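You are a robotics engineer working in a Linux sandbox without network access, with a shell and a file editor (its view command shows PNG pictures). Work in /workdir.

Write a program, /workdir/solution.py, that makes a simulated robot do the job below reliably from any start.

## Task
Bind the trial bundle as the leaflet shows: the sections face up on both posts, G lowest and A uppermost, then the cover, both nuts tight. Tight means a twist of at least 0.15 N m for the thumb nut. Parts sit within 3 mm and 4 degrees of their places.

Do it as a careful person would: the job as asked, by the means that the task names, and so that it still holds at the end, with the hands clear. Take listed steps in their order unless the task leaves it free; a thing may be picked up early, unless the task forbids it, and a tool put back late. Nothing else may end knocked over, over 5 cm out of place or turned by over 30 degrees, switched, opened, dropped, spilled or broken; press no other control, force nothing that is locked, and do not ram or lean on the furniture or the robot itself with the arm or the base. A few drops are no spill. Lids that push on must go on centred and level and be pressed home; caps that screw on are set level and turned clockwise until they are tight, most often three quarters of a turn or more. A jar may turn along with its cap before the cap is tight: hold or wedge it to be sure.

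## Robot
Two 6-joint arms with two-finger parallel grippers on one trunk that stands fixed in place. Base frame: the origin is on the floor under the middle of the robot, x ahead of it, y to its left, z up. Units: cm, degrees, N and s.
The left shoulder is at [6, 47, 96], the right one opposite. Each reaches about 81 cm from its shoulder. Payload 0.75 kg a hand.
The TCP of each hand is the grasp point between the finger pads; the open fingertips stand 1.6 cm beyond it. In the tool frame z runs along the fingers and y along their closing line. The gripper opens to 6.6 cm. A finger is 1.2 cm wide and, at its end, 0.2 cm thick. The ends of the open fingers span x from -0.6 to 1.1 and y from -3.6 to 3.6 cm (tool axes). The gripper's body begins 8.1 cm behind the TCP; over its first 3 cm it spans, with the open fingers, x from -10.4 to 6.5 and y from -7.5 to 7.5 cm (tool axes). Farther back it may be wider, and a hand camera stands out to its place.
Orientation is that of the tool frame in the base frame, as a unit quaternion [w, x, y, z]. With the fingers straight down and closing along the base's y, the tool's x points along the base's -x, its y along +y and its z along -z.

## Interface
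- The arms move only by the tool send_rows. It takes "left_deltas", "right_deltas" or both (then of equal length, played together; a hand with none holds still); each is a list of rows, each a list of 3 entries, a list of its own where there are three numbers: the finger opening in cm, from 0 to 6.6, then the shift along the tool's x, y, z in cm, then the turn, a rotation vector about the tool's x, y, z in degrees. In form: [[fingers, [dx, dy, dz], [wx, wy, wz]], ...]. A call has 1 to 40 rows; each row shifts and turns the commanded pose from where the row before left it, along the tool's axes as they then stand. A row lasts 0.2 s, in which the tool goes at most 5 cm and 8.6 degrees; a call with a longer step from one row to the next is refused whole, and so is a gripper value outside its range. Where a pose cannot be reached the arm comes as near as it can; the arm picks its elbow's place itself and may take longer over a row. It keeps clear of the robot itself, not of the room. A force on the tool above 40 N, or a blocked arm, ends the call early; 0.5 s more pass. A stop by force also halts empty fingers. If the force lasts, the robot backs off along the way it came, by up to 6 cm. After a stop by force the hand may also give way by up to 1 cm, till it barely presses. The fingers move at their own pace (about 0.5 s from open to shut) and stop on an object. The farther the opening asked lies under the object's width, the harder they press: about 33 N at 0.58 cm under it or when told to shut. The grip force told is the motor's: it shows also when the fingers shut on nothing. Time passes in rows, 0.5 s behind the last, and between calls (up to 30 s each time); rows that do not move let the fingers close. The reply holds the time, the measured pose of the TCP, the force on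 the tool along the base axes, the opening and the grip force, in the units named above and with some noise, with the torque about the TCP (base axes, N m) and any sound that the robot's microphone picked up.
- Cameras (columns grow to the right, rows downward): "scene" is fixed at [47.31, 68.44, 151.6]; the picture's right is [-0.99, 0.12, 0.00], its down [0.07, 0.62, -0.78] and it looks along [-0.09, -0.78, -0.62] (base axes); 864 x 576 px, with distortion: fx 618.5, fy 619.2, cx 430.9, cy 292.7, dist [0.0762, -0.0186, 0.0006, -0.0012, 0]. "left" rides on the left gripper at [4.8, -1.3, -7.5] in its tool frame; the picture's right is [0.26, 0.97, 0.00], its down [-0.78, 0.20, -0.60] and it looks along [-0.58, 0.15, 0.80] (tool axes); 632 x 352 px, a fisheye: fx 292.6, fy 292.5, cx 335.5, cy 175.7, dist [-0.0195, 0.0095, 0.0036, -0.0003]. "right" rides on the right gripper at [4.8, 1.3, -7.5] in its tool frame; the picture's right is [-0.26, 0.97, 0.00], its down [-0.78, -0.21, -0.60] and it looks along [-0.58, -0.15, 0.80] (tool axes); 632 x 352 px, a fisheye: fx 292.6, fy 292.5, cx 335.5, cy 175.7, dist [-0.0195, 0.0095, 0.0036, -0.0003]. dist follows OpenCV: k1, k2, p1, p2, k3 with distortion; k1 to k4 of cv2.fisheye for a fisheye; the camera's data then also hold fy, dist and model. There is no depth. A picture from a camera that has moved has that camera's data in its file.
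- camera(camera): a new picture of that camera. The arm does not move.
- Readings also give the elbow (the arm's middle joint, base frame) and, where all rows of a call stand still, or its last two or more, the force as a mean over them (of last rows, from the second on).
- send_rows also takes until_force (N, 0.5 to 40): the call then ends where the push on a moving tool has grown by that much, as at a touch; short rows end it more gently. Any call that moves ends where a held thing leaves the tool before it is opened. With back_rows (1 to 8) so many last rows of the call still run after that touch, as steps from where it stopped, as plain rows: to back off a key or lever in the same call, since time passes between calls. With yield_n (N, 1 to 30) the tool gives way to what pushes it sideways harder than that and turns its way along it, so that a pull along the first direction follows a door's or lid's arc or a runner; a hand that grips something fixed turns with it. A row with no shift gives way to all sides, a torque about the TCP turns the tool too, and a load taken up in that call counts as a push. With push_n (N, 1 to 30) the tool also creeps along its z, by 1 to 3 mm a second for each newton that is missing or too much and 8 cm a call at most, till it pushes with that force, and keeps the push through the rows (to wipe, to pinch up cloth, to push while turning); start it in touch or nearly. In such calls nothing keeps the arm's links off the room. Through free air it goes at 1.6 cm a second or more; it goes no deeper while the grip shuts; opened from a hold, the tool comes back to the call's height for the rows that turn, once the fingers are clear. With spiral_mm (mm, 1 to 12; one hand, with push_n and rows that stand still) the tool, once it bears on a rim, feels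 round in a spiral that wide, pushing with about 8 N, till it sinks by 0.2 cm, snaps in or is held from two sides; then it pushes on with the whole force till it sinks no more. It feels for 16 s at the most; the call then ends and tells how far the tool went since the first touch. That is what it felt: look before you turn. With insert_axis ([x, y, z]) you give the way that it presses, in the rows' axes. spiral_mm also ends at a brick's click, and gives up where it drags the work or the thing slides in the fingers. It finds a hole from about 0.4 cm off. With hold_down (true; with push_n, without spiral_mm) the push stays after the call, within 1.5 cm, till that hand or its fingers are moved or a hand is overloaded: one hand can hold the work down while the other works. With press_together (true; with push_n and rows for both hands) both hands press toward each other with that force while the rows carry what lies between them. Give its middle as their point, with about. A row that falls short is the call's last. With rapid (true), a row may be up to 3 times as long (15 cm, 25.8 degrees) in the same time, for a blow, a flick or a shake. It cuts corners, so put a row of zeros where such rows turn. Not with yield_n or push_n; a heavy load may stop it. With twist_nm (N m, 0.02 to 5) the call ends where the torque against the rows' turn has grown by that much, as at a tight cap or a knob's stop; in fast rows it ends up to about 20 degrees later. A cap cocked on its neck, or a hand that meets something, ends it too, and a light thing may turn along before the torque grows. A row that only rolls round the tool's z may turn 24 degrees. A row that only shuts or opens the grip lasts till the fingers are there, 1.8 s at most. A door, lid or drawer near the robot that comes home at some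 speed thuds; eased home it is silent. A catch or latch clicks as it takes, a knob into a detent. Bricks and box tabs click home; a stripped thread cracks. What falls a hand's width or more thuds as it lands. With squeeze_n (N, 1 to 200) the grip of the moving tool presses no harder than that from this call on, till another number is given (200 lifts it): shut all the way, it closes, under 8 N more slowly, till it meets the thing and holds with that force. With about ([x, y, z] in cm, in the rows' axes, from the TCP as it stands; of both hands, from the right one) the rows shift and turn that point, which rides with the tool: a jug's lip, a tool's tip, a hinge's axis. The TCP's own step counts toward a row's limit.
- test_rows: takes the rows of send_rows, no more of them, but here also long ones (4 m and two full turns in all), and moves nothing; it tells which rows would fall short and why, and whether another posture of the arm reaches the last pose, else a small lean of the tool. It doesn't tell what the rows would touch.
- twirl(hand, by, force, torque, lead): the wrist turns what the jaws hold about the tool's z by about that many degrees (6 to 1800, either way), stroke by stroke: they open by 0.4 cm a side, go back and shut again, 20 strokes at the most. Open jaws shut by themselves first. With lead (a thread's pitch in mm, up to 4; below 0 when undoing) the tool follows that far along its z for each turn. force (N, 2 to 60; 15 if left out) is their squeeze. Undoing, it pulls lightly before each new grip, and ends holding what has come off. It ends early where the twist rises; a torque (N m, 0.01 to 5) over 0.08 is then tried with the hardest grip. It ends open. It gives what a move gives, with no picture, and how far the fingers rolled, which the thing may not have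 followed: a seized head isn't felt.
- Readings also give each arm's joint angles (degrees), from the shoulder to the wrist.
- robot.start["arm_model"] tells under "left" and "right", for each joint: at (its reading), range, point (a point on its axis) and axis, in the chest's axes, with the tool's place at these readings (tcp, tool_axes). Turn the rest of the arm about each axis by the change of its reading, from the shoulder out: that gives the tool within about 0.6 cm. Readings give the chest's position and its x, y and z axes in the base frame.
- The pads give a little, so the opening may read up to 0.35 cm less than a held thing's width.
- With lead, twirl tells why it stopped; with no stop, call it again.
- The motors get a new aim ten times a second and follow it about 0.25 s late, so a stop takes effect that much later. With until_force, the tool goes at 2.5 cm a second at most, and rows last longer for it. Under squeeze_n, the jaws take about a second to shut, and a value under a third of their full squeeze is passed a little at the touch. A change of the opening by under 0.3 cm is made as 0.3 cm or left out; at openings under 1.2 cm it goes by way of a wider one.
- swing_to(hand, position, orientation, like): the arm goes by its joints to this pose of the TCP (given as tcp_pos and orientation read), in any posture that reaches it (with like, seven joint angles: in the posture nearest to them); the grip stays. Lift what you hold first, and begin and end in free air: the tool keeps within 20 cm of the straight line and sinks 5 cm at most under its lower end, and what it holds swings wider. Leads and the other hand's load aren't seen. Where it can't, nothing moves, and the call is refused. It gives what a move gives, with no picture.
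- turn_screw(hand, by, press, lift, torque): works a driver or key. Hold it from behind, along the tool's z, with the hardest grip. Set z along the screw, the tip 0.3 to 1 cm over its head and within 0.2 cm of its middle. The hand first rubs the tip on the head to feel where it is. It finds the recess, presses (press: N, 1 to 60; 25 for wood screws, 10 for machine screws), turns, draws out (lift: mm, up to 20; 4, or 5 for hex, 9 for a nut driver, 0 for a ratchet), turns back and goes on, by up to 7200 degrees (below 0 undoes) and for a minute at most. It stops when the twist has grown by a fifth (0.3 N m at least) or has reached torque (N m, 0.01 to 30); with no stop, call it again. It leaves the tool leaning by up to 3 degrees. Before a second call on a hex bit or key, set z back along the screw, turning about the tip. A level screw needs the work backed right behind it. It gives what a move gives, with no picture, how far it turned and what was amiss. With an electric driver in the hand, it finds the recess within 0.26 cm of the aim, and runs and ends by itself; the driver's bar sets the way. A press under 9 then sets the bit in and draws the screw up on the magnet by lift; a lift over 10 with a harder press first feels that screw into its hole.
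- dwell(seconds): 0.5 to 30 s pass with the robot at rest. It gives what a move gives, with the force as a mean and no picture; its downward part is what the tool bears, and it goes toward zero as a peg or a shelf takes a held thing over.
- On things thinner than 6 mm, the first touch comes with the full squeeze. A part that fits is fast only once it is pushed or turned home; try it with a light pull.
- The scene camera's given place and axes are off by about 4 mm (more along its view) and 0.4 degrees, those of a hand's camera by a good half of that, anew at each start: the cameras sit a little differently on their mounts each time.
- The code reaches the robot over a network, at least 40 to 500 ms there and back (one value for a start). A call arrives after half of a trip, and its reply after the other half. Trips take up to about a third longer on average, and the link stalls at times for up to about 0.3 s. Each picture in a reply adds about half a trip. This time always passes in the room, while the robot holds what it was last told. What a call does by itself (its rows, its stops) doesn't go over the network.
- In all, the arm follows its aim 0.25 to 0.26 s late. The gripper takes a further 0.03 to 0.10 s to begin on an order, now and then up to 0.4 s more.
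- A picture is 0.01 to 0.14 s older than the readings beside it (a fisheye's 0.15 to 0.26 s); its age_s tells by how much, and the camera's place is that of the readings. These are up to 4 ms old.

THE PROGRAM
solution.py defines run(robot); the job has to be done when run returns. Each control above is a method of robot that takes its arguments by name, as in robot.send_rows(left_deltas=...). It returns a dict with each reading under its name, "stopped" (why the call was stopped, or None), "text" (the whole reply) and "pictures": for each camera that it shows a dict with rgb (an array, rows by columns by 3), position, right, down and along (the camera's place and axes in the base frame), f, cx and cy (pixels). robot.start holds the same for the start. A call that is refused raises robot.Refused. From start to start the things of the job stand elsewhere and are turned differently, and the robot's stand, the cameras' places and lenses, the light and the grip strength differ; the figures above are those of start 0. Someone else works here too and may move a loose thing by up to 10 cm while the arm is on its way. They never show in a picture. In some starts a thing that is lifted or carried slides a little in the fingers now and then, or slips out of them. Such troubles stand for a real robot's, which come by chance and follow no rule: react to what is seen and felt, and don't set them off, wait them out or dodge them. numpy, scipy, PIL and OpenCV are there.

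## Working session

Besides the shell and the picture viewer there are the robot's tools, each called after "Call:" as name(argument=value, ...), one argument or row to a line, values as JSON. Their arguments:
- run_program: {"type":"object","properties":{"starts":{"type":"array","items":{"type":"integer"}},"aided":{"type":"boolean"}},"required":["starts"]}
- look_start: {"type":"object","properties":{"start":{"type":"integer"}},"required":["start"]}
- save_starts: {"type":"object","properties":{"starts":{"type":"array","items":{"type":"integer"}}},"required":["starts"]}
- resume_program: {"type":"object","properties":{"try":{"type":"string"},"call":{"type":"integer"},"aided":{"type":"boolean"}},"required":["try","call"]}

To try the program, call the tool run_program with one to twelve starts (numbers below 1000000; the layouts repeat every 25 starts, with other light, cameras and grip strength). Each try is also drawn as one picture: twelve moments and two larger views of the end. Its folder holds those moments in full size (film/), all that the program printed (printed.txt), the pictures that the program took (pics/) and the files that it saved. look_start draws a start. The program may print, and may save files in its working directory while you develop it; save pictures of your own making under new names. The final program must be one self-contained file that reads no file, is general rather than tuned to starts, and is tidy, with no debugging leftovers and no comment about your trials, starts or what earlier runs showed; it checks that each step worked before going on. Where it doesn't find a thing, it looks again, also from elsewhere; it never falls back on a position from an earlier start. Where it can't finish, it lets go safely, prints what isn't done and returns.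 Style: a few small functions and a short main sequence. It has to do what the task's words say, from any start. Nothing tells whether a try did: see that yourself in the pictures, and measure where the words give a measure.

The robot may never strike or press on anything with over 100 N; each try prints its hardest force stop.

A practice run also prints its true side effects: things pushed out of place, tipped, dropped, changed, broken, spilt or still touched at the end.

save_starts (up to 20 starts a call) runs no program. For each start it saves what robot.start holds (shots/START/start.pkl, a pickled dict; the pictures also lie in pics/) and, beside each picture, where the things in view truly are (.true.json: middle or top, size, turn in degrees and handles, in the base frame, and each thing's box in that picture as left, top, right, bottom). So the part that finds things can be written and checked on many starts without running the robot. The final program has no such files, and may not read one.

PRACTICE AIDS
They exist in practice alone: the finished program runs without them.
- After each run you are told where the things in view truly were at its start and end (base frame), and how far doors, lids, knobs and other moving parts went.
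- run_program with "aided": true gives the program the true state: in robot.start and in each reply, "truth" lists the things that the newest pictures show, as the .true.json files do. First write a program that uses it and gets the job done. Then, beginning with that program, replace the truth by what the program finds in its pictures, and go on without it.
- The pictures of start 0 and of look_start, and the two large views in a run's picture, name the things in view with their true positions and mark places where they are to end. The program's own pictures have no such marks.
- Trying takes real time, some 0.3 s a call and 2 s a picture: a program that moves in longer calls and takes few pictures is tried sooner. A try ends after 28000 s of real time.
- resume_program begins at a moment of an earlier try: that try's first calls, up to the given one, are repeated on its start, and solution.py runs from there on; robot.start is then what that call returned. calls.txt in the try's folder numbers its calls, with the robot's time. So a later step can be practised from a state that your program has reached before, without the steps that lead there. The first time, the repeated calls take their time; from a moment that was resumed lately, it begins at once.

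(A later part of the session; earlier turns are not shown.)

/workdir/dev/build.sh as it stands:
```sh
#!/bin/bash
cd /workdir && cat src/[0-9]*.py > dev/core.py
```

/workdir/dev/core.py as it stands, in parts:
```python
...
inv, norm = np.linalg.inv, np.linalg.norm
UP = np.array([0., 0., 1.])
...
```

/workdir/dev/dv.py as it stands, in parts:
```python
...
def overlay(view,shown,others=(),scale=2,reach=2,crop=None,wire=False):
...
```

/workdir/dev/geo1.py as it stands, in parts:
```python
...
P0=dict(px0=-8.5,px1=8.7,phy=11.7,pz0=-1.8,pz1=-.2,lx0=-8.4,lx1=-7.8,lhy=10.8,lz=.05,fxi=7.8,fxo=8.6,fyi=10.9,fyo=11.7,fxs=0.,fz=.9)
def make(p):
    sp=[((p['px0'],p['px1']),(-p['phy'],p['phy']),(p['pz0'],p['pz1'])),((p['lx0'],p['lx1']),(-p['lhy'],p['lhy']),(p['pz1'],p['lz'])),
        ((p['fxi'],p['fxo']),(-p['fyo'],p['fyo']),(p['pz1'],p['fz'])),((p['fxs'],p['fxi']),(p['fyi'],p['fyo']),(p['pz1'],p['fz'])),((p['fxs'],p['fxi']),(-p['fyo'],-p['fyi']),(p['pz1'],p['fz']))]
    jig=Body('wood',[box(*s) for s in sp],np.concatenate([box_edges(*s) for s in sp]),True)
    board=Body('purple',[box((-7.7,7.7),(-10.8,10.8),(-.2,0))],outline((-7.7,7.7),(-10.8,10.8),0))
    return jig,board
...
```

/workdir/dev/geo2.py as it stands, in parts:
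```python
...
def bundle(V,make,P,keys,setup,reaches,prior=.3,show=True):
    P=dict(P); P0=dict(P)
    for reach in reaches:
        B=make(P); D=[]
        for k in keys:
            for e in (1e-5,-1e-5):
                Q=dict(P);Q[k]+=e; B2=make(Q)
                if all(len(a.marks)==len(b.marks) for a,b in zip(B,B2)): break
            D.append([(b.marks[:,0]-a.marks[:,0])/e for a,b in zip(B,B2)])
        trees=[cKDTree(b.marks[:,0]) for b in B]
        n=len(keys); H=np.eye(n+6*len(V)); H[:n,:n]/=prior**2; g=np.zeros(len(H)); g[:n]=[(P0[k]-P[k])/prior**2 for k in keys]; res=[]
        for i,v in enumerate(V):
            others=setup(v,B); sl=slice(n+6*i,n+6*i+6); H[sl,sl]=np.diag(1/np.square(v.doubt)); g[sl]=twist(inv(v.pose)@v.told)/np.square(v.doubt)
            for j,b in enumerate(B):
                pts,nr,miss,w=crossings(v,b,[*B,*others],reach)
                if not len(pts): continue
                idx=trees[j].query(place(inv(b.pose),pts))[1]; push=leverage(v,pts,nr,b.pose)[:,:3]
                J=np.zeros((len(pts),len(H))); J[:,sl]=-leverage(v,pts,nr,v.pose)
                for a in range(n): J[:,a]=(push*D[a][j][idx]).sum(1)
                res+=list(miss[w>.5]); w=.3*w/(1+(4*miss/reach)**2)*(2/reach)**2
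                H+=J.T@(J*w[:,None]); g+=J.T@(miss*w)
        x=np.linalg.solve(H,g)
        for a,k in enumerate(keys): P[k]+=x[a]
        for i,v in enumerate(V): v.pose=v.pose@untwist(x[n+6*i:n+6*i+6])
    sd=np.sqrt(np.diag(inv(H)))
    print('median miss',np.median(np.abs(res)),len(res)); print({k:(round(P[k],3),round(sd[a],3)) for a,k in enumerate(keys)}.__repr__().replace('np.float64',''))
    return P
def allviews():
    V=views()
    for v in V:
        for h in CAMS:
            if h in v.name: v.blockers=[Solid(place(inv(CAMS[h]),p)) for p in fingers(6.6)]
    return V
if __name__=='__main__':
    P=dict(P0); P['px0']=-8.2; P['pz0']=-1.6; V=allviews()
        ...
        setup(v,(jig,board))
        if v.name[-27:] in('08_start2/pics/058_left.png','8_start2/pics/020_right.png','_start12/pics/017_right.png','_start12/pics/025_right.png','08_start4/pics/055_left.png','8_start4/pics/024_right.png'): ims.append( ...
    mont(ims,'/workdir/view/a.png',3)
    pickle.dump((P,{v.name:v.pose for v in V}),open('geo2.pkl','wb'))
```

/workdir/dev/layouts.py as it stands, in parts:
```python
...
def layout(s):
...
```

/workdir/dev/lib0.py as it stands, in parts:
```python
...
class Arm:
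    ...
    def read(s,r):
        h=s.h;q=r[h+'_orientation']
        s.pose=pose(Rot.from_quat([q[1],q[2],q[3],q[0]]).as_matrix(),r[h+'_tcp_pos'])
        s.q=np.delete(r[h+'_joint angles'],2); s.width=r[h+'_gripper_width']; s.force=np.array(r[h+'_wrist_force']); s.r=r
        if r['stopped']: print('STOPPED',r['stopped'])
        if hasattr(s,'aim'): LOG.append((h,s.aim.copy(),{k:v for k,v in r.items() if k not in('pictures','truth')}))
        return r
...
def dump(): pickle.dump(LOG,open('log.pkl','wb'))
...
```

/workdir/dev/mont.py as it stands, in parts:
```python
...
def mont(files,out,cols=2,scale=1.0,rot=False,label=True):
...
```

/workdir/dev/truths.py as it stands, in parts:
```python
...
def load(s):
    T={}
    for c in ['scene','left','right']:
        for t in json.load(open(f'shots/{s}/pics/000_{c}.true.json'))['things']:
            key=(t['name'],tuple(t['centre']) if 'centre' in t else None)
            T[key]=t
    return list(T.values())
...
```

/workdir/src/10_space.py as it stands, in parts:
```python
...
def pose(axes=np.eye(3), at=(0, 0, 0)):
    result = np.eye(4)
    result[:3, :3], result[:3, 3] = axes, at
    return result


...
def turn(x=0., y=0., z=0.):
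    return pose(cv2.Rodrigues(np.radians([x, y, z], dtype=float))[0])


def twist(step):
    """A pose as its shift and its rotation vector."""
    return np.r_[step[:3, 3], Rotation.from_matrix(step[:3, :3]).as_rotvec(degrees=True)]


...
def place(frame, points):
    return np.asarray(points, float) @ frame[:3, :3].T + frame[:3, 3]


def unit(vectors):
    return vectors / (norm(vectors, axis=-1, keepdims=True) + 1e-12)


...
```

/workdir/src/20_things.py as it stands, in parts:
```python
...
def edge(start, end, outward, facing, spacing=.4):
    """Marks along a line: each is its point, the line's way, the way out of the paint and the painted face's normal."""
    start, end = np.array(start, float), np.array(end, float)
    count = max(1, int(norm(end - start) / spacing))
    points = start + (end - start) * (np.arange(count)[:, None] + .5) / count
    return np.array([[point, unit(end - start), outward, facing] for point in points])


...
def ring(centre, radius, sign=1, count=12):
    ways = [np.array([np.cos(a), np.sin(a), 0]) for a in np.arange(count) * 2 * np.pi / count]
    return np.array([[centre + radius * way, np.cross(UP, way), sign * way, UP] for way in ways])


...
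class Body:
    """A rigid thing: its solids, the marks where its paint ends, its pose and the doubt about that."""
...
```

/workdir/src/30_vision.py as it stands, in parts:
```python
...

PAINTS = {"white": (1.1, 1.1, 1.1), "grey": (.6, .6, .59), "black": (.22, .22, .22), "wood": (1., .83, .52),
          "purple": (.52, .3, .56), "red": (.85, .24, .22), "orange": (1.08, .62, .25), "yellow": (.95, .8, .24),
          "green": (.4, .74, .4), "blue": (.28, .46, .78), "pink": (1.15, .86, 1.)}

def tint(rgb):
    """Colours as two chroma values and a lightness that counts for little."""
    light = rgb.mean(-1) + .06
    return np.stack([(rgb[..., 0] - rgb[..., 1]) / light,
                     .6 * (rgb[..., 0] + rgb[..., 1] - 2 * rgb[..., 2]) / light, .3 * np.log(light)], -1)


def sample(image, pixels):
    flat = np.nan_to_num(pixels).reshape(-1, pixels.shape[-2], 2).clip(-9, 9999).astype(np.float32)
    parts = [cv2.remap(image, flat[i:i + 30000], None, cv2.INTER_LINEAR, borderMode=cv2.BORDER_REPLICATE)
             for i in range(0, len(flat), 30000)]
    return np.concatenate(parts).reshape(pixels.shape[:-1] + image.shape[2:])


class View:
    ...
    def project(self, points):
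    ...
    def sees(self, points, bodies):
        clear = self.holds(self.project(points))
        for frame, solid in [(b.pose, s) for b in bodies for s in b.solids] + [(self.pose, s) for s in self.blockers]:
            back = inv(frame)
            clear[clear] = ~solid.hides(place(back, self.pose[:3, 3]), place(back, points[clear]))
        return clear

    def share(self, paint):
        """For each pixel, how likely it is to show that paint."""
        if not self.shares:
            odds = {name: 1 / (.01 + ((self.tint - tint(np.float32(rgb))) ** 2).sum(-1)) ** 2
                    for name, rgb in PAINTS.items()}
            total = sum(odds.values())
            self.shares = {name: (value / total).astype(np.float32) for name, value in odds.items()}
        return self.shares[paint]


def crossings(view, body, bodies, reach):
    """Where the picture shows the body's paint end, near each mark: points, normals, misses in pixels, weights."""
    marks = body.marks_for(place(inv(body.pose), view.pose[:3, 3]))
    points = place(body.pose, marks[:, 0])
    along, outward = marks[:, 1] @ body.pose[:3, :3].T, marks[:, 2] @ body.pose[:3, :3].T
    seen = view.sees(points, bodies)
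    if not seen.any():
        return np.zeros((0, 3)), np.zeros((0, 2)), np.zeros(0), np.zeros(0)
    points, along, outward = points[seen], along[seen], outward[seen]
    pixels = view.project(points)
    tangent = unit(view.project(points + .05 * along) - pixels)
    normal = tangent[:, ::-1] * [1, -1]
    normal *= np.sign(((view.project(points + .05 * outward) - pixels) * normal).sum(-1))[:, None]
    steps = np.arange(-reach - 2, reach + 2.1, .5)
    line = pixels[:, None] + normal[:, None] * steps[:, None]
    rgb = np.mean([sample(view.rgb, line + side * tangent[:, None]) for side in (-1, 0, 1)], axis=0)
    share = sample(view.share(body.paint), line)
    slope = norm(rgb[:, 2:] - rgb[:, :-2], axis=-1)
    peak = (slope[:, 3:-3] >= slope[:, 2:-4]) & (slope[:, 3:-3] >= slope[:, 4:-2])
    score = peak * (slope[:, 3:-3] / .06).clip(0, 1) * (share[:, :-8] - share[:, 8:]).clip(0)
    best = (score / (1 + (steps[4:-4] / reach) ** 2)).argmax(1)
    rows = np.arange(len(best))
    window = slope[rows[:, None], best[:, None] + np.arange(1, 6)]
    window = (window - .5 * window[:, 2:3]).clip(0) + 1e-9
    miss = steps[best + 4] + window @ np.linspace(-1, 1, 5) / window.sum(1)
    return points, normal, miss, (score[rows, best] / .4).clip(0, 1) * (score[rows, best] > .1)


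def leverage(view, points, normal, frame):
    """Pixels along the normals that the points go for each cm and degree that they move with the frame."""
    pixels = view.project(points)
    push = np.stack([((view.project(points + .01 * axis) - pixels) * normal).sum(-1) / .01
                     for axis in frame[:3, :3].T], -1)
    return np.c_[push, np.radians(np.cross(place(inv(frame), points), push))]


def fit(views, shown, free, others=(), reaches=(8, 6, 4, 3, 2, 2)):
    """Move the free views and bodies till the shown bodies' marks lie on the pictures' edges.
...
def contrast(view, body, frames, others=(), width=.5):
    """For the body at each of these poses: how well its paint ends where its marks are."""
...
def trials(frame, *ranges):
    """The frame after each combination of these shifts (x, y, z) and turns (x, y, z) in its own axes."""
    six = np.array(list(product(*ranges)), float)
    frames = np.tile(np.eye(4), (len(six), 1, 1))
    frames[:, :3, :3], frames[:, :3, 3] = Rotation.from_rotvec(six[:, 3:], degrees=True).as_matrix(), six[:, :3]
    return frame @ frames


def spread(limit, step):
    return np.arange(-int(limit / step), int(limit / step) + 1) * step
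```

View /workdir/view/a.png

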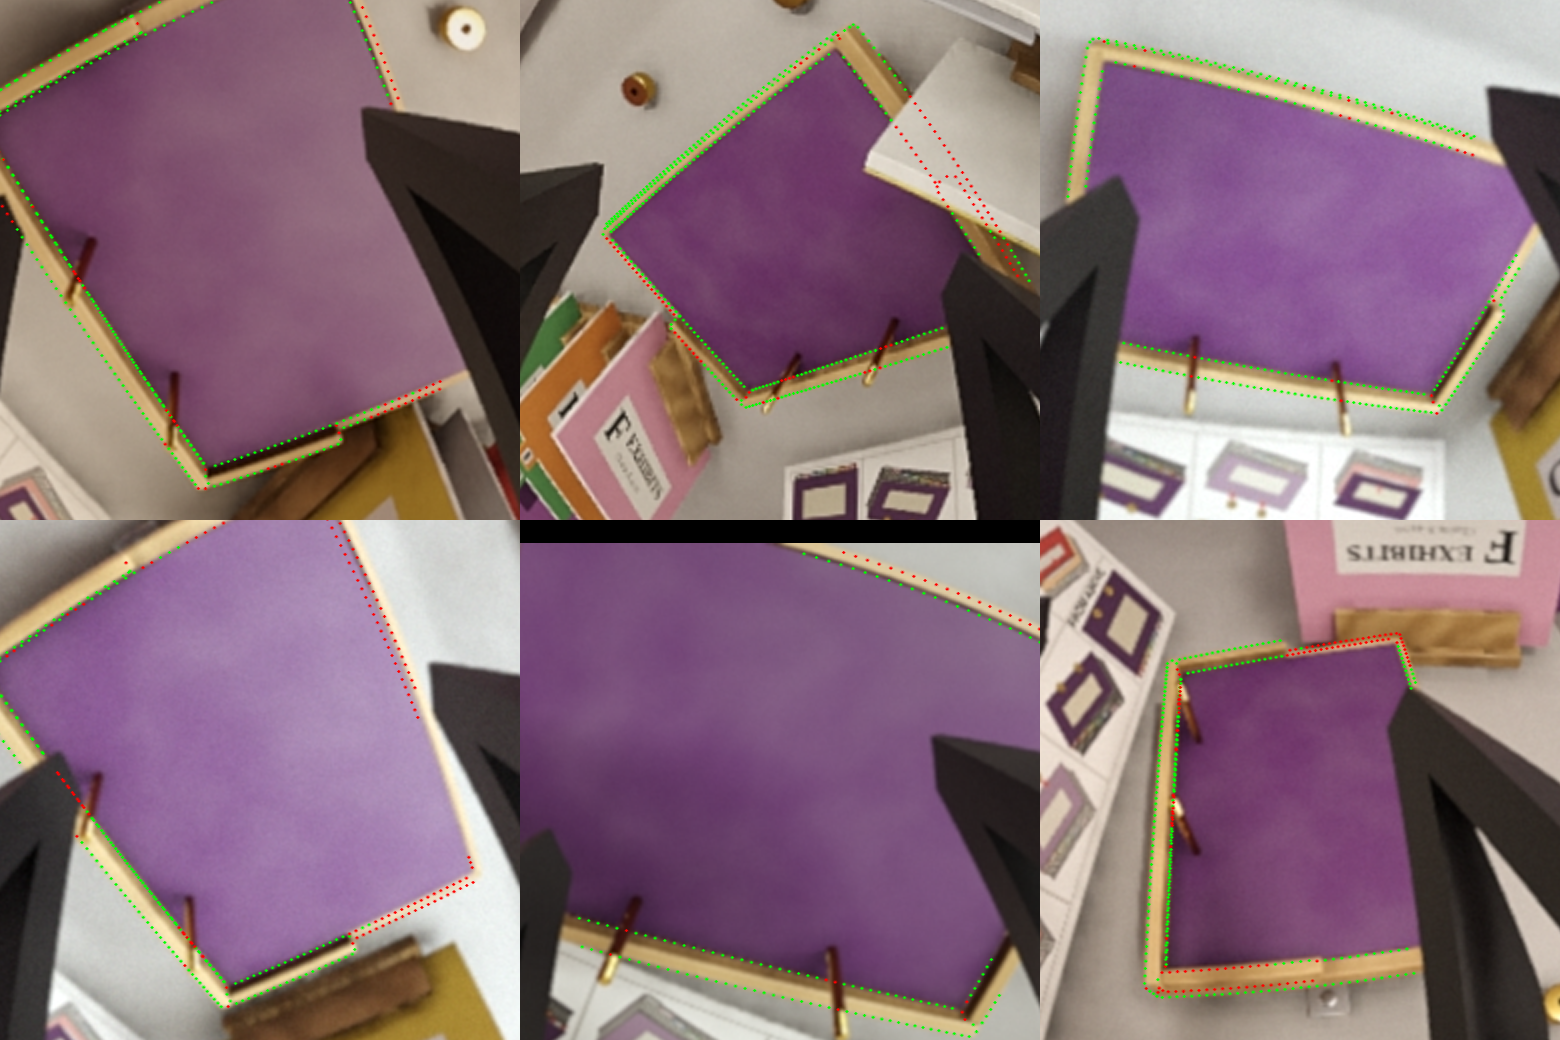

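```bash
cd /workdir/dev && cat > col2.py <<'EOF'
from geo2 import *
import collections
P,poses=pickle.load(open('geo2.pkl','rb')); P['lz']=.05;P['pz1']=-.2
V=allviews(); jig,board=make(P); C=collections.defaultdict(list)
NAME=dict(A='red',B='orange',C='yellow',D='green',E='blue',F='pink',G='grey',V='purple')
def plate(p):
    x,y,yaw=p; n=turn(z=yaw)[:3,1]; u=-UP
    return pose(np.array([u,np.cross(n,u),n]).T,[x,y,90.2])
for v in V:
    v.pose=poses[v.name]; jig.pose=board.pose=v.jig; d=layout(v.s); PL={}
    for k,p in d['plates'].items():
        b=Body(NAME[k],[box((0,14.8),(-10.5,10.5),(-.3,.3))]); b.pose=plate(p); PL[k]=b
    allb=[jig,board,*PL.values()]
    def add(name,pts):
        ok=v.sees(pts,allb)
        if ok.sum()>3: C[name].append(np.median(sample(v.rgb,v.project(pts[ok])[None])[0],0))
    ys=np.linspace(-10,10,21)
    add('wood',place(v.jig,[[8.2,y,.7] for y in ys])); add('wood',place(v.jig,[[-8.05,y,.06] for y in ys]))
    for s in(-1,1):
        add('wood',place(v.jig,[[x,11.3*s,.7] for x in np.linspace(1,7,9)])); add('woodside',place(v.jig,[[x,11.72*s,-.8] for x in np.linspace(-7,7,9)]))
    add('woodside',place(v.jig,[[-8.36,y,-.8] for y in ys]))
    for x in(-6,6): 
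        for s in (-1,1): add('purple',place(v.jig,[[x,y*s,.02] for y in ys[11:]]))
    for k,b in PL.items():
        if unit(v.pose[:3,3]-b.pose[:3,3])@b.pose[:3,2]>.3:
            add(b.paint,place(b.pose,[[1.4,y,.32] for y in ys*.8])); add('label',place(b.pose,[[3.6,y,.32] for y in ys*.5]))
    for n in d['nuts']: add('brass',ring(np.array([*n,75.3]),.7)[:,0])
im=np.full((900,1500,3),255,np.uint8)
for k,c in C.items():
    c=np.array(c); t=tint(c); print(k,len(c),np.median(c,0),'tint5',np.percentile(t,5,0),'95',np.percentile(t,95,0))
    for tt,cc in zip(t,c):
        col=tuple(int(x) for x in np.clip(cc[::-1]*170,0,255))
        p=(int(450+tt[0]*450),int(520-tt[1]*450)); cv2.circle(im,p,5,col,-1); 
        if k in('brass','woodside'): cv2.circle(im,p,5,(0,0,0),1)
for k,c in PAINTS.items():
    tt=tint(np.array(c)); cv2.putText(im,'+'+k,(int(445+tt[0]*450),int(524-tt[1]*450)),0,.5,(0,0,0),1)
cv2.imwrite('/workdir/view/a.png',im[:,100:1300])
EOF
python3 col2.py
```

```text
wood 130 [1.13 1.   0.75] tint5 [ 0.08  0.22 -0.05] 95 [0.2  0.5  0.05]
woodside 38 [0.97 0.91 0.84] tint5 [ 0.01  0.04 -0.14] 95 [0.24 0.47 0.04]
purple 161 [0.63 0.39 0.68] tint5 [ 0.2  -0.37 -0.29] 95 [ 0.45 -0.21 -0.06]
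brass 47 [0.89 0.73 0.33] tint5 [ 0.    0.12 -0.37] 95 [0.65 0.87 0.08]
green 22 [0.49 0.79 0.48] tint5 [-0.48  0.22 -0.2 ] 95 [-0.37  0.36 -0.05]
label 78 [1.01 1.02 0.98] tint5 [-0.03 -0.04 -0.06] 95 [0.08 0.12 0.09]
orange 23 [1.01 0.68 0.31] tint5 [ 0.31  0.7  -0.16] 95 [ 0.57  0.92 -0.02]
pink 20 [1.1  0.83 0.97] tint5 [ 0.18 -0.04 -0.03] 95 [0.3  0.04 0.06]
grey 7 [0.65 0.64 0.64] tint5 [ 0.01 -0.   -0.14] 95 [ 0.03  0.05 -0.09]
yellow 9 [0.85 0.7  0.26] tint5 [ 0.22  0.88 -0.16] 95 [ 0.28  0.93 -0.12]
blue 5 [0.28 0.43 0.64] tint5 [-0.29 -0.68 -0.21] 95 [-0.27 -0.59 -0.16]
red 4 [0.74 0.26 0.24] tint5 [ 1.01  0.67 -0.23] 95 [ 1.06  0.71 -0.21]
```

View /workdir/view/a.png

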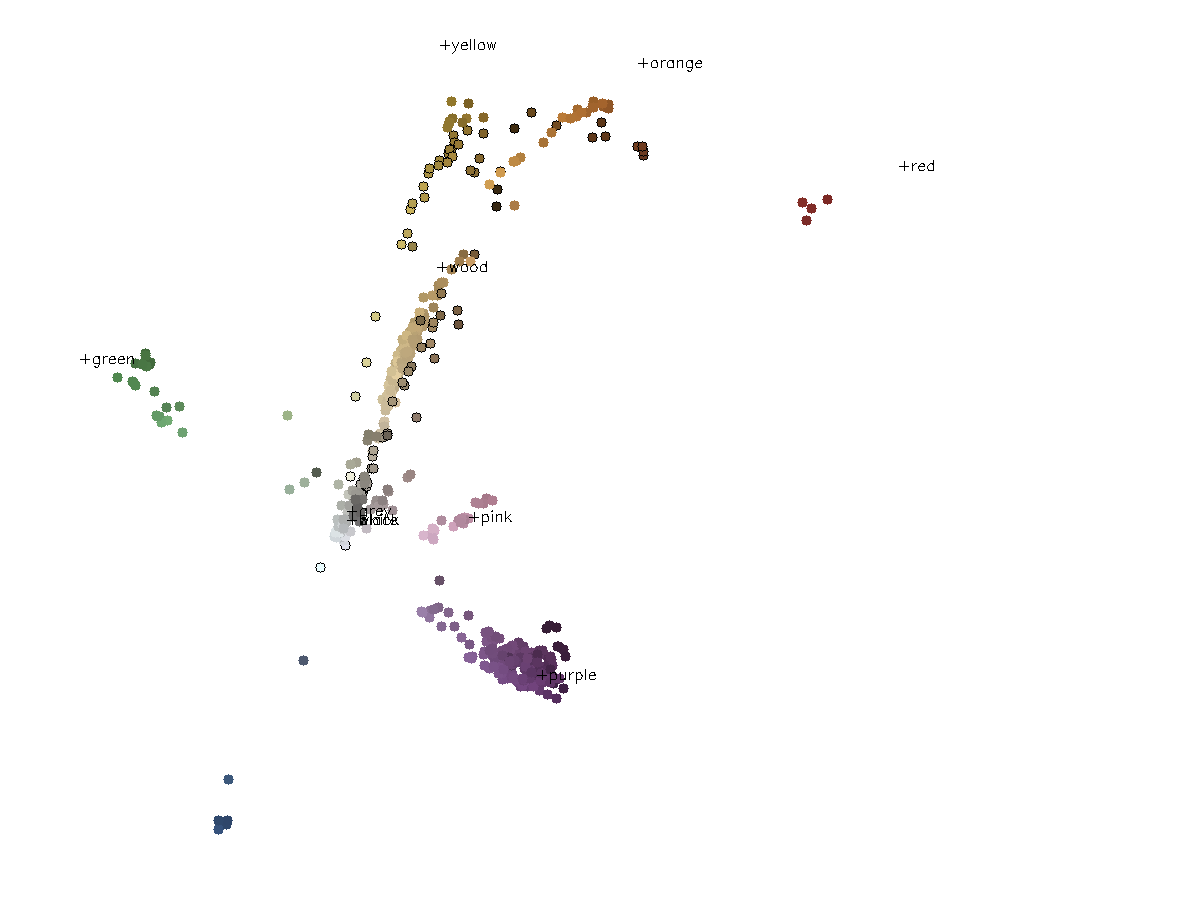

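```bash
cd /workdir && python3 - <<'EOF'
s=open('src/30_vision.py').read()
a=s.index('PAINTS ='); b=s.index('def tint')
s=s[:a]+'''PAINTS = {  # each in shade and in light, against the table's grey
    "white": [(1., 1., 1.), (1.3, 1.3, 1.3)], "grey": [(.58, .58, .57), (.75, .75, .74)],
    "black": [(.15, .15, .15), (.33, .33, .33)], "wood": [(.5, .37, .22), (.95, .77, .48), (1.2, 1.06, .84)],
    "purple": [(.27, .14, .28), (.55, .32, .58), (.72, .5, .78)], "red": [(.74, .26, .24), (1., .45, .42)],
    "orange": [(.95, .58, .23), (1.25, .88, .48)], "yellow": [(.85, .7, .26), (1.2, 1.1, .5)],
    "green": [(.42, .7, .4), (.65, .97, .68)], "blue": [(.28, .43, .64), (.5, .72, 1.)],
    "pink": [(1.05, .76, .88), (1.25, 1.03, 1.18)]}


'''+s[b:]
s=s.replace('''            odds = {name: 1 / (.01 + ((self.tint - tint(np.float32(rgb))) ** 2).sum(-1)) ** 2
                    for name, rgb in PAINTS.items()}''','''            odds = {name: sum((.003 + cv2.transform(np.square(self.tint - shade), np.ones((1, 3)))) ** -2
                              for shade in tint(np.float32(shades))) for name, shades in PAINTS.items()}''')
s=s.replace('''    share = sample(view.share(body.paint), line)
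    slope''','''    if body.paint:
        share = sample(view.share(body.paint), line)
    else:
        share = (norm(rgb - rgb[:, -2:-1], axis=-1) / .25).clip(0, 1)
    slope''')
open('src/30_vision.py','w').write(s)
EOF
dev/build.sh; cd dev; cat > geo3.py <<'EOF'
from geo2 import *
class Posts(Body):
    def __init__(s,p):
        super().__init__(None,[]); s.p=p; s.marks=np.concatenate([edge((p['x'],y*p['y'],.3),(p['x'],y*p['y'],p['top']-p['r']),UP,UP,.2) for y in(-1,1)])
    def marks_for(s,eye):
        m=s.marks; sight=unit(eye-m[:,0]); side=unit(np.cross(UP,sight)); out=[]
        for k in(-1,1): out.append(np.stack([m[:,0]+k*s.p['r']*side,m[:,1],k*side,sight],1))
        for y in(-1,1):
            c=np.array([s.p['x'],y*s.p['y'],s.p['top']-s.p['r']]); g=unit(eye-c); sd=unit(np.cross(UP,g)); up=np.cross(g,sd)
            for a in np.radians([-50,-25,0,25,50]):
                w=np.cos(a)*up+np.sin(a)*sd; out.append(np.array([[c+s.p['r']*w,np.cross(g,w),w,g]]))
        return np.concatenate(out)
if __name__=='__main__':
    P=dict(P0); P.update(px0=-8.25,pz0=-1.4,px1=8.55,lx0=-8.3,fz=.7,lz=0.05); V=allviews()
    for v in V:
        jig,board=make(P); jig.pose=board.pose=v.jig
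        if 'scene' not in v.name:
            F=trials(np.eye(4),[0],[0],[-1,0,1],spread(6,.5),spread(6,.5),spread(5,1.5))
            sc=contrast(v,board,v.pose@F@inv(v.pose)@board.pose); v.pose=v.pose@inv(F[sc.argmax()])
        fit([v],[jig,board],[v],reaches=(12,12,8,8,6,6,4,3,2))
    def setup(v,B):
        for b in B: b.pose=v.jig
        return []
    P=bundle(V,make,P,[k for k in P if k not in('lz','lx1')],setup,(5,5,4,4,3,3,2,2,2,2))
    jig,board=make(P); ims=[]
    # posts
    pp=dict(x=6.15,y=4,top=5.2,r=.25)
    for reach in (5,4,3,3,2,2):
        J=[];M=[];W=[]
        for v in V:
            po=Posts(pp); po.pose=jig.pose=board.pose=v.jig
            pts,nr,miss,w=crossings(v,po,[jig,board],reach)
            if not len(pts): continue
            l=place(inv(v.jig),pts); push=leverage(v,pts,nr,v.jig)[:,:3]; cap=l[:,2]>pp['top']-pp['r']
            J.append(np.c_[push[:,0],push[:,1]*np.sign(l[:,1]),push[:,2]*cap,norm(push,axis=1)-push[:,2]*cap]);M.append(miss);W.append(w/(1+(4*miss/reach)**2))
        J,M,W=map(np.concatenate,(J,M,W)); x=np.linalg.solve(J.T@(J*W[:,None]),J.T@(M*W))
        for k,d in zip(pp,x): pp[k]+=d
    print(pp,np.median(np.abs(M[W>.2])))
    for v in V:
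        po=Posts(pp); po.pose=jig.pose=board.pose=v.jig; po.doubt=np.array([.3,.3,.001,.001,.001,2])
        met=fit([v],[jig,board],[v],reaches=(2,)); met.update(fit([v],[po],[po],[jig,board],reaches=(3,2,2)))
        print(v.name[-20:-4],[round(m[0]/max(m[1],1),2) for m in met.values()],twist(inv(v.jig)@po.pose)[[0,1,5]],twist(inv(v.told)@v.pose))
        if v.name[-27:] in('08_start2/pics/058_left.png','8_start2/pics/020_right.png','_start12/pics/017_right.png','_start12/pics/025_right.png','08_start4/pics/055_left.png','8_start4/pics/024_right.png'): ims.append(overlay(v,[jig,board,po],scale=3,crop=(v.jig[:3,3]+[6,0,2],230)))
    mont(ims,'/workdir/view/a.png',3)
    pickle.dump((P,{v.name:v.pose for v in V}),open('geo2.pkl','wb'))
EOF
time python3 geo3.py | sed 's/np.float64//g'
```

```text
median miss 0.20444684935655036 13855
{'px0': ((-8.187), (0.016)), 'px1': ((8.556), (0.108)), 'phy': ((11.674), (0.014)), 'pz0': ((-1.481), (0.065)), 'pz1': ((-0.284), (0.029)), 'lx0': ((-8.216), (0.01)), 'lhy': ((11.205), (0.099)), 'fxi': ((7.83), (0.018)), 'fxo': ((8.553), (0.018)), 'fyi': ((10.932), (0.014)), 'fyo': ((11.677), (0.016)), 'fxs': ((0.072), (0.039)), 'fz': ((0.703), (0.026))}
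{'x': (6.197550371787193), 'y': (4.006753833360244), 'top': (5.293966306370665), 'r': (0.2255373590037807)} 0.31412842549997655
4/pics/008_scene [(0.88), (0.85), (0.97)] [ 0.07  0.04 -0.45] [ 0.41 -0.04 -0.47  0.1   0.44 -0.13]
4/pics/013_right [(0.86), (0.99), (0.98)] [ 0.   -0.06  0.16] [ 0.13  0.32 -0.13 -0.67 -2.   -0.18]
4/pics/017_right [(0.79), (0.96), (0.98)] [-0.03 -0.03 -0.08] [-0.    0.25 -0.14 -0.31 -1.21 -1.01]
4/pics/020_right [(0.93), (0.98), (0.98)] [-0.04  0.03 -0.41] [-0.01 -0.02 -0.12 -0.71 -1.41 -0.89]
4/pics/024_right [(0.92), (0.94), (0.87)] [-0.03 -0.03 -0.24] [-0.05  0.26 -0.21  1.19 -1.41 -0.63]
4/pics/028_right [(0.85), (0.99), (0.98)] [-0.02 -0.07  0.33] [ 0.21  0.31 -0.11 -0.66 -2.15 -0.18]
4/pics/032_right [(0.95), (0.97), (0.95)] [ 0.01 -0.08  0.26] [-0.19  0.42 -0.28  0.8  -1.66  0.04]
4/pics/036_right [(0.94), (0.77), (0.0)] [0. 0. 0.] [-0.07  0.2   0.16 -1.22 -0.51  0.96]
4/pics/040_right [(0.86), (0.99), (0.99)] [-0.01 -0.05  0.16] [ 0.21  0.29 -0.12 -0.68 -2.08 -0.18]
t4/pics/048_left [(0.93), (0.93), (0.82)] [ 0.03 -0.02 -0.12] [ 0.09  0.43 -0.98  0.75 -4.    0.24]
t4/pics/051_left [(0.93), (0.96), (0.91)] [-0.04 -0.02  0.27] [ 0.06  0.55 -0.76  0.47 -3.74 -0.15]
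t4/pics/055_left [(0.66), (0.89), (0.97)] [ 0.05 -0.07 -0.15] [ 0.42  0.47 -0.53 -1.31 -4.12  0.51]
t4/pics/059_left [(0.92), (0.93), (0.87)] [ 0.03 -0.01 -0.02] [ 0.06  0.47 -0.97  0.76 -4.    0.22]
2/pics/008_scene [(0.9), (0.97), (0.89)] [ 0.05 -0.02 -0.11] [-0.01 -0.14  0.39 -0.43  0.07  0.22]
2/pics/013_right [(0.95), (0.97), (0.94)] [ 0.01 -0.01 -0.02] [-0.89  0.45 -0.56  3.36  3.77  1.38]
2/pics/017_right [(0.79), (0.98), (0.96)] [ 0.03 -0.01 -0.09] [-0.62  0.56 -0.46  3.18  1.96  3.86]
2/pics/021_right [(0.96), (0.92), (0.96)] [-0.04 -0.01 -0.09] [-0.82  0.45 -0.41  2.6   3.09  3.41]
2/pics/025_right [(0.85), (0.77), (0.72)] [ 0.02 -0.01 -0.18] [-0.65 -0.29 -0.24 -2.05  3.68  4.02]
2/pics/029_right [(0.93), (0.96), (0.93)] [ 0.02 -0.03  0.29] [-0.72  0.51 -0.59  3.4   3.52  1.4 ]
2/pics/033_right [(0.82), (0.7), (0.65)] [-0.09  0.03  0.42] [ 0.61  0.11 -0.   -0.34  2.74  0.42]
2/pics/037_right [(0.91), (0.92), (0.88)] [-0.07 -0.02 -0.3 ] [-0.62  0.24 -0.73  3.6  -0.39 -1.19]
2/pics/041_right [(0.95), (0.97), (0.97)] [-0.   -0.04  0.1 ] [-0.81  0.48 -0.61  3.36  3.61  1.42]
12/pics/050_left [(0.93), (0.96), (0.79)] [ 0.02 -0.04 -0.04] [-0.4   0.12  0.19 -0.83  0.82 -1.07]
12/pics/053_left [(0.93), (0.93), (0.89)] [-0.01 -0.02  0.  ] [-0.29  0.12  0.22 -0.76  0.68 -1.08]
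12/pics/057_left [(0.76), (0.94), (0.88)] [-0.03 -0.04  0.63] [-0.37  0.19  0.2  -0.97  0.92 -0.85]
12/pics/061_left [(0.92), (0.95), (0.81)] [ 0.04 -0.04 -0.16] [-0.35  0.06  0.2  -0.9   0.74 -1.12]
2/pics/008_scene [(0.83), (0.99), (0.89)] [ 0.05 -0.03  0.17] [ 0.34 -0.18  0.03 -0.24  0.27 -0.38]
2/pics/013_right [(0.82), (0.99), (0.96)] [ 0.04 -0.02  0.02] [ 0.3   0.05  0.49 -0.15 -2.21 -3.03]
2/pics/017_right [(0.78), (0.96), (0.85)] [ 0.01 -0.01 -0.15] [-0.06  0.14  0.56  0.56 -0.64 -4.91]
2/pics/020_right [(0.92), (0.98), (0.94)] [-0.01  0.01 -0.53] [-0.02 -0.2   0.57 -0.03 -1.25 -4.09]
2/pics/024_right [(0.9), (0.95), (0.85)] [-0.05 -0.02 -0.37] [-0.08  0.2   0.47  3.05 -0.36 -3.22]
2/pics/028_right [(0.81), (0.96), (0.95)] [ 0.02  0.   -0.17] [ 0.28  0.1   0.47 -0.07 -2.23 -3.04]
2/pics/032_right [(0.74), (0.83), (0.95)] [0.02 0.02 0.04] [-0.25  0.19  0.53  2.06 -1.04 -2.63]
2/pics/036_right [(0.76), (0.86), (0.96)] [ 0.04  0.02 -0.01] [ 0.17 -0.12  0.64 -3.1   1.01 -2.04]
2/pics/040_right [(0.82), (0.96), (0.99)] [ 0.02 -0.04  0.02] [ 0.26  0.05  0.52 -0.19 -2.14 -3.01]
t2/pics/048_left [(0.77), (0.87), (0.75)] [-0.06 -0.04  0.03] [-2.04  1.03 -2.45  4.36  2.22 -4.99]
t2/pics/051_left [(0.84), (0.94), (0.88)] [ 0.01 -0.03  0.3 ] [-1.66  2.1  -1.73  4.59  2.29 -5.14]
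t2/pics/055_left [(0.8), (0.94), (0.75)] [ 0.04 -0.04  0.01] [-0.36  2.28 -2.18  4.6  -1.51 -5.2 ]
t2/pics/058_left [(0.76), (0.86), (0.8)] [-0.   -0.06 -0.03] [-2.14  1.31 -2.38  4.71  2.35 -5.22]
real	0m15.489s
user	0m17.551s
sys	0m1.233s
```

View /workdir/view/a.png

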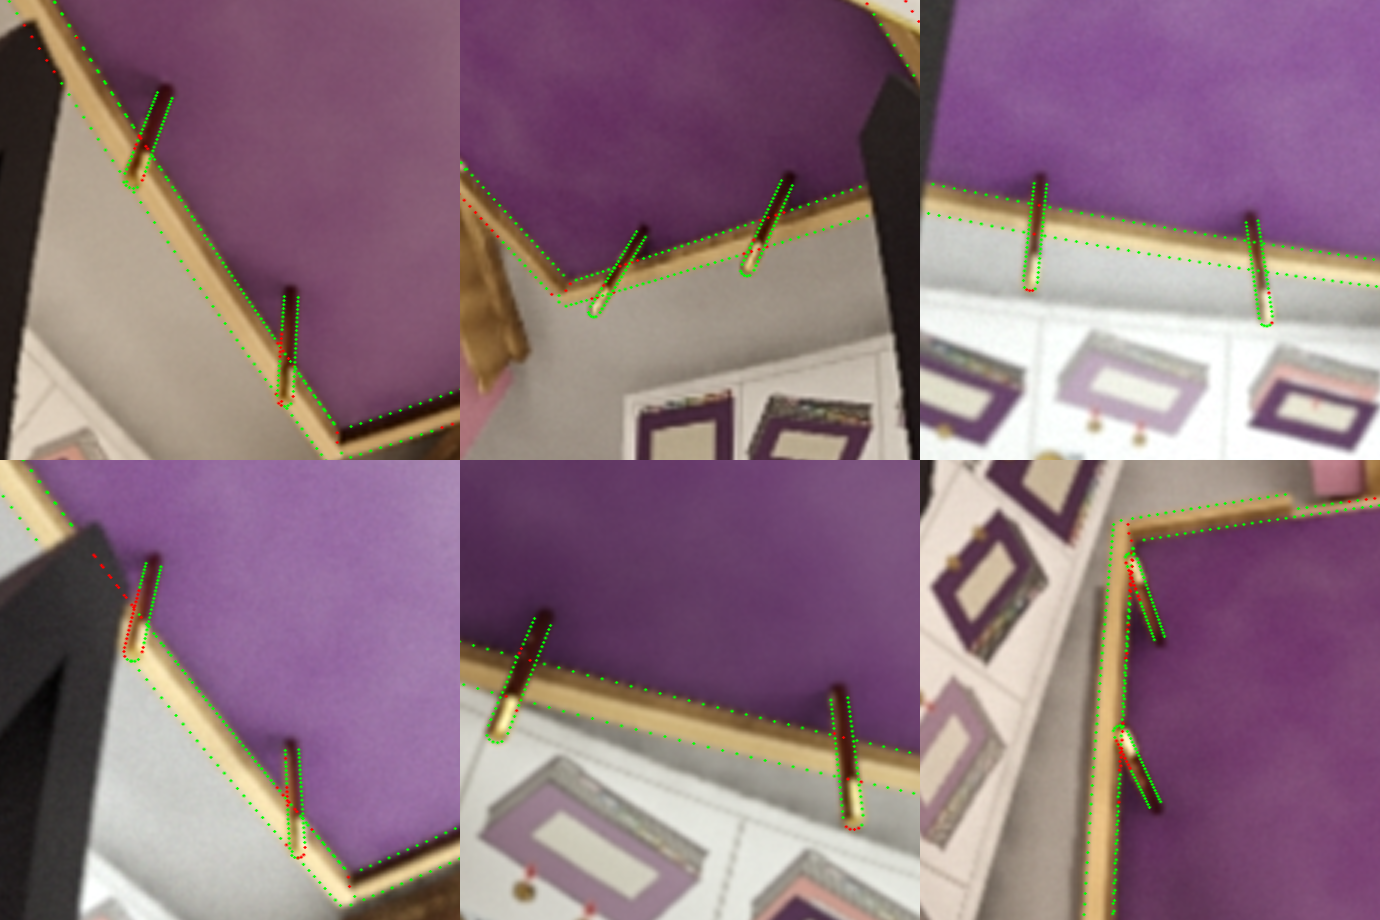

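```bash
cd /workdir; ls; ls src dev runs; wc -l src/* dev/*.py
```

```text
dev
geo2.pkl
pics
runs
shots
solution.py
src
start0
view
dev:
__pycache__
build.sh
cam.py
col2.py
colstat.py
core.py
dv.py
feas.py
fing.py
geo1.py
geo2.py
geo3.py
kin.py
layouts.py
lib0.py
mont.py
o1.py
sheet.py
topdown.py
truths.py

runs:
002_start1
004_start4
005_start4
006_start4
007_start12
007_start2
007_start4
007_start8
008_start12
008_start2
008_start4

src:
00_head.py
10_space.py
20_things.py
30_vision.py
    9 src/00_head.py
   66 src/10_space.py
   50 src/20_things.py
  169 src/30_vision.py
   31 dev/cam.py
   37 dev/col2.py
   27 dev/colstat.py
  294 dev/core.py
   24 dev/dv.py
   24 dev/feas.py
   22 dev/fing.py
   31 dev/geo1.py
   49 dev/geo2.py
   45 dev/geo3.py
   43 dev/kin.py
   16 dev/layouts.py
   83 dev/lib0.py
   15 dev/mont.py
    8 dev/o1.py
   11 dev/sheet.py
   16 dev/topdown.py
   16 dev/truths.py
 1086 total
```

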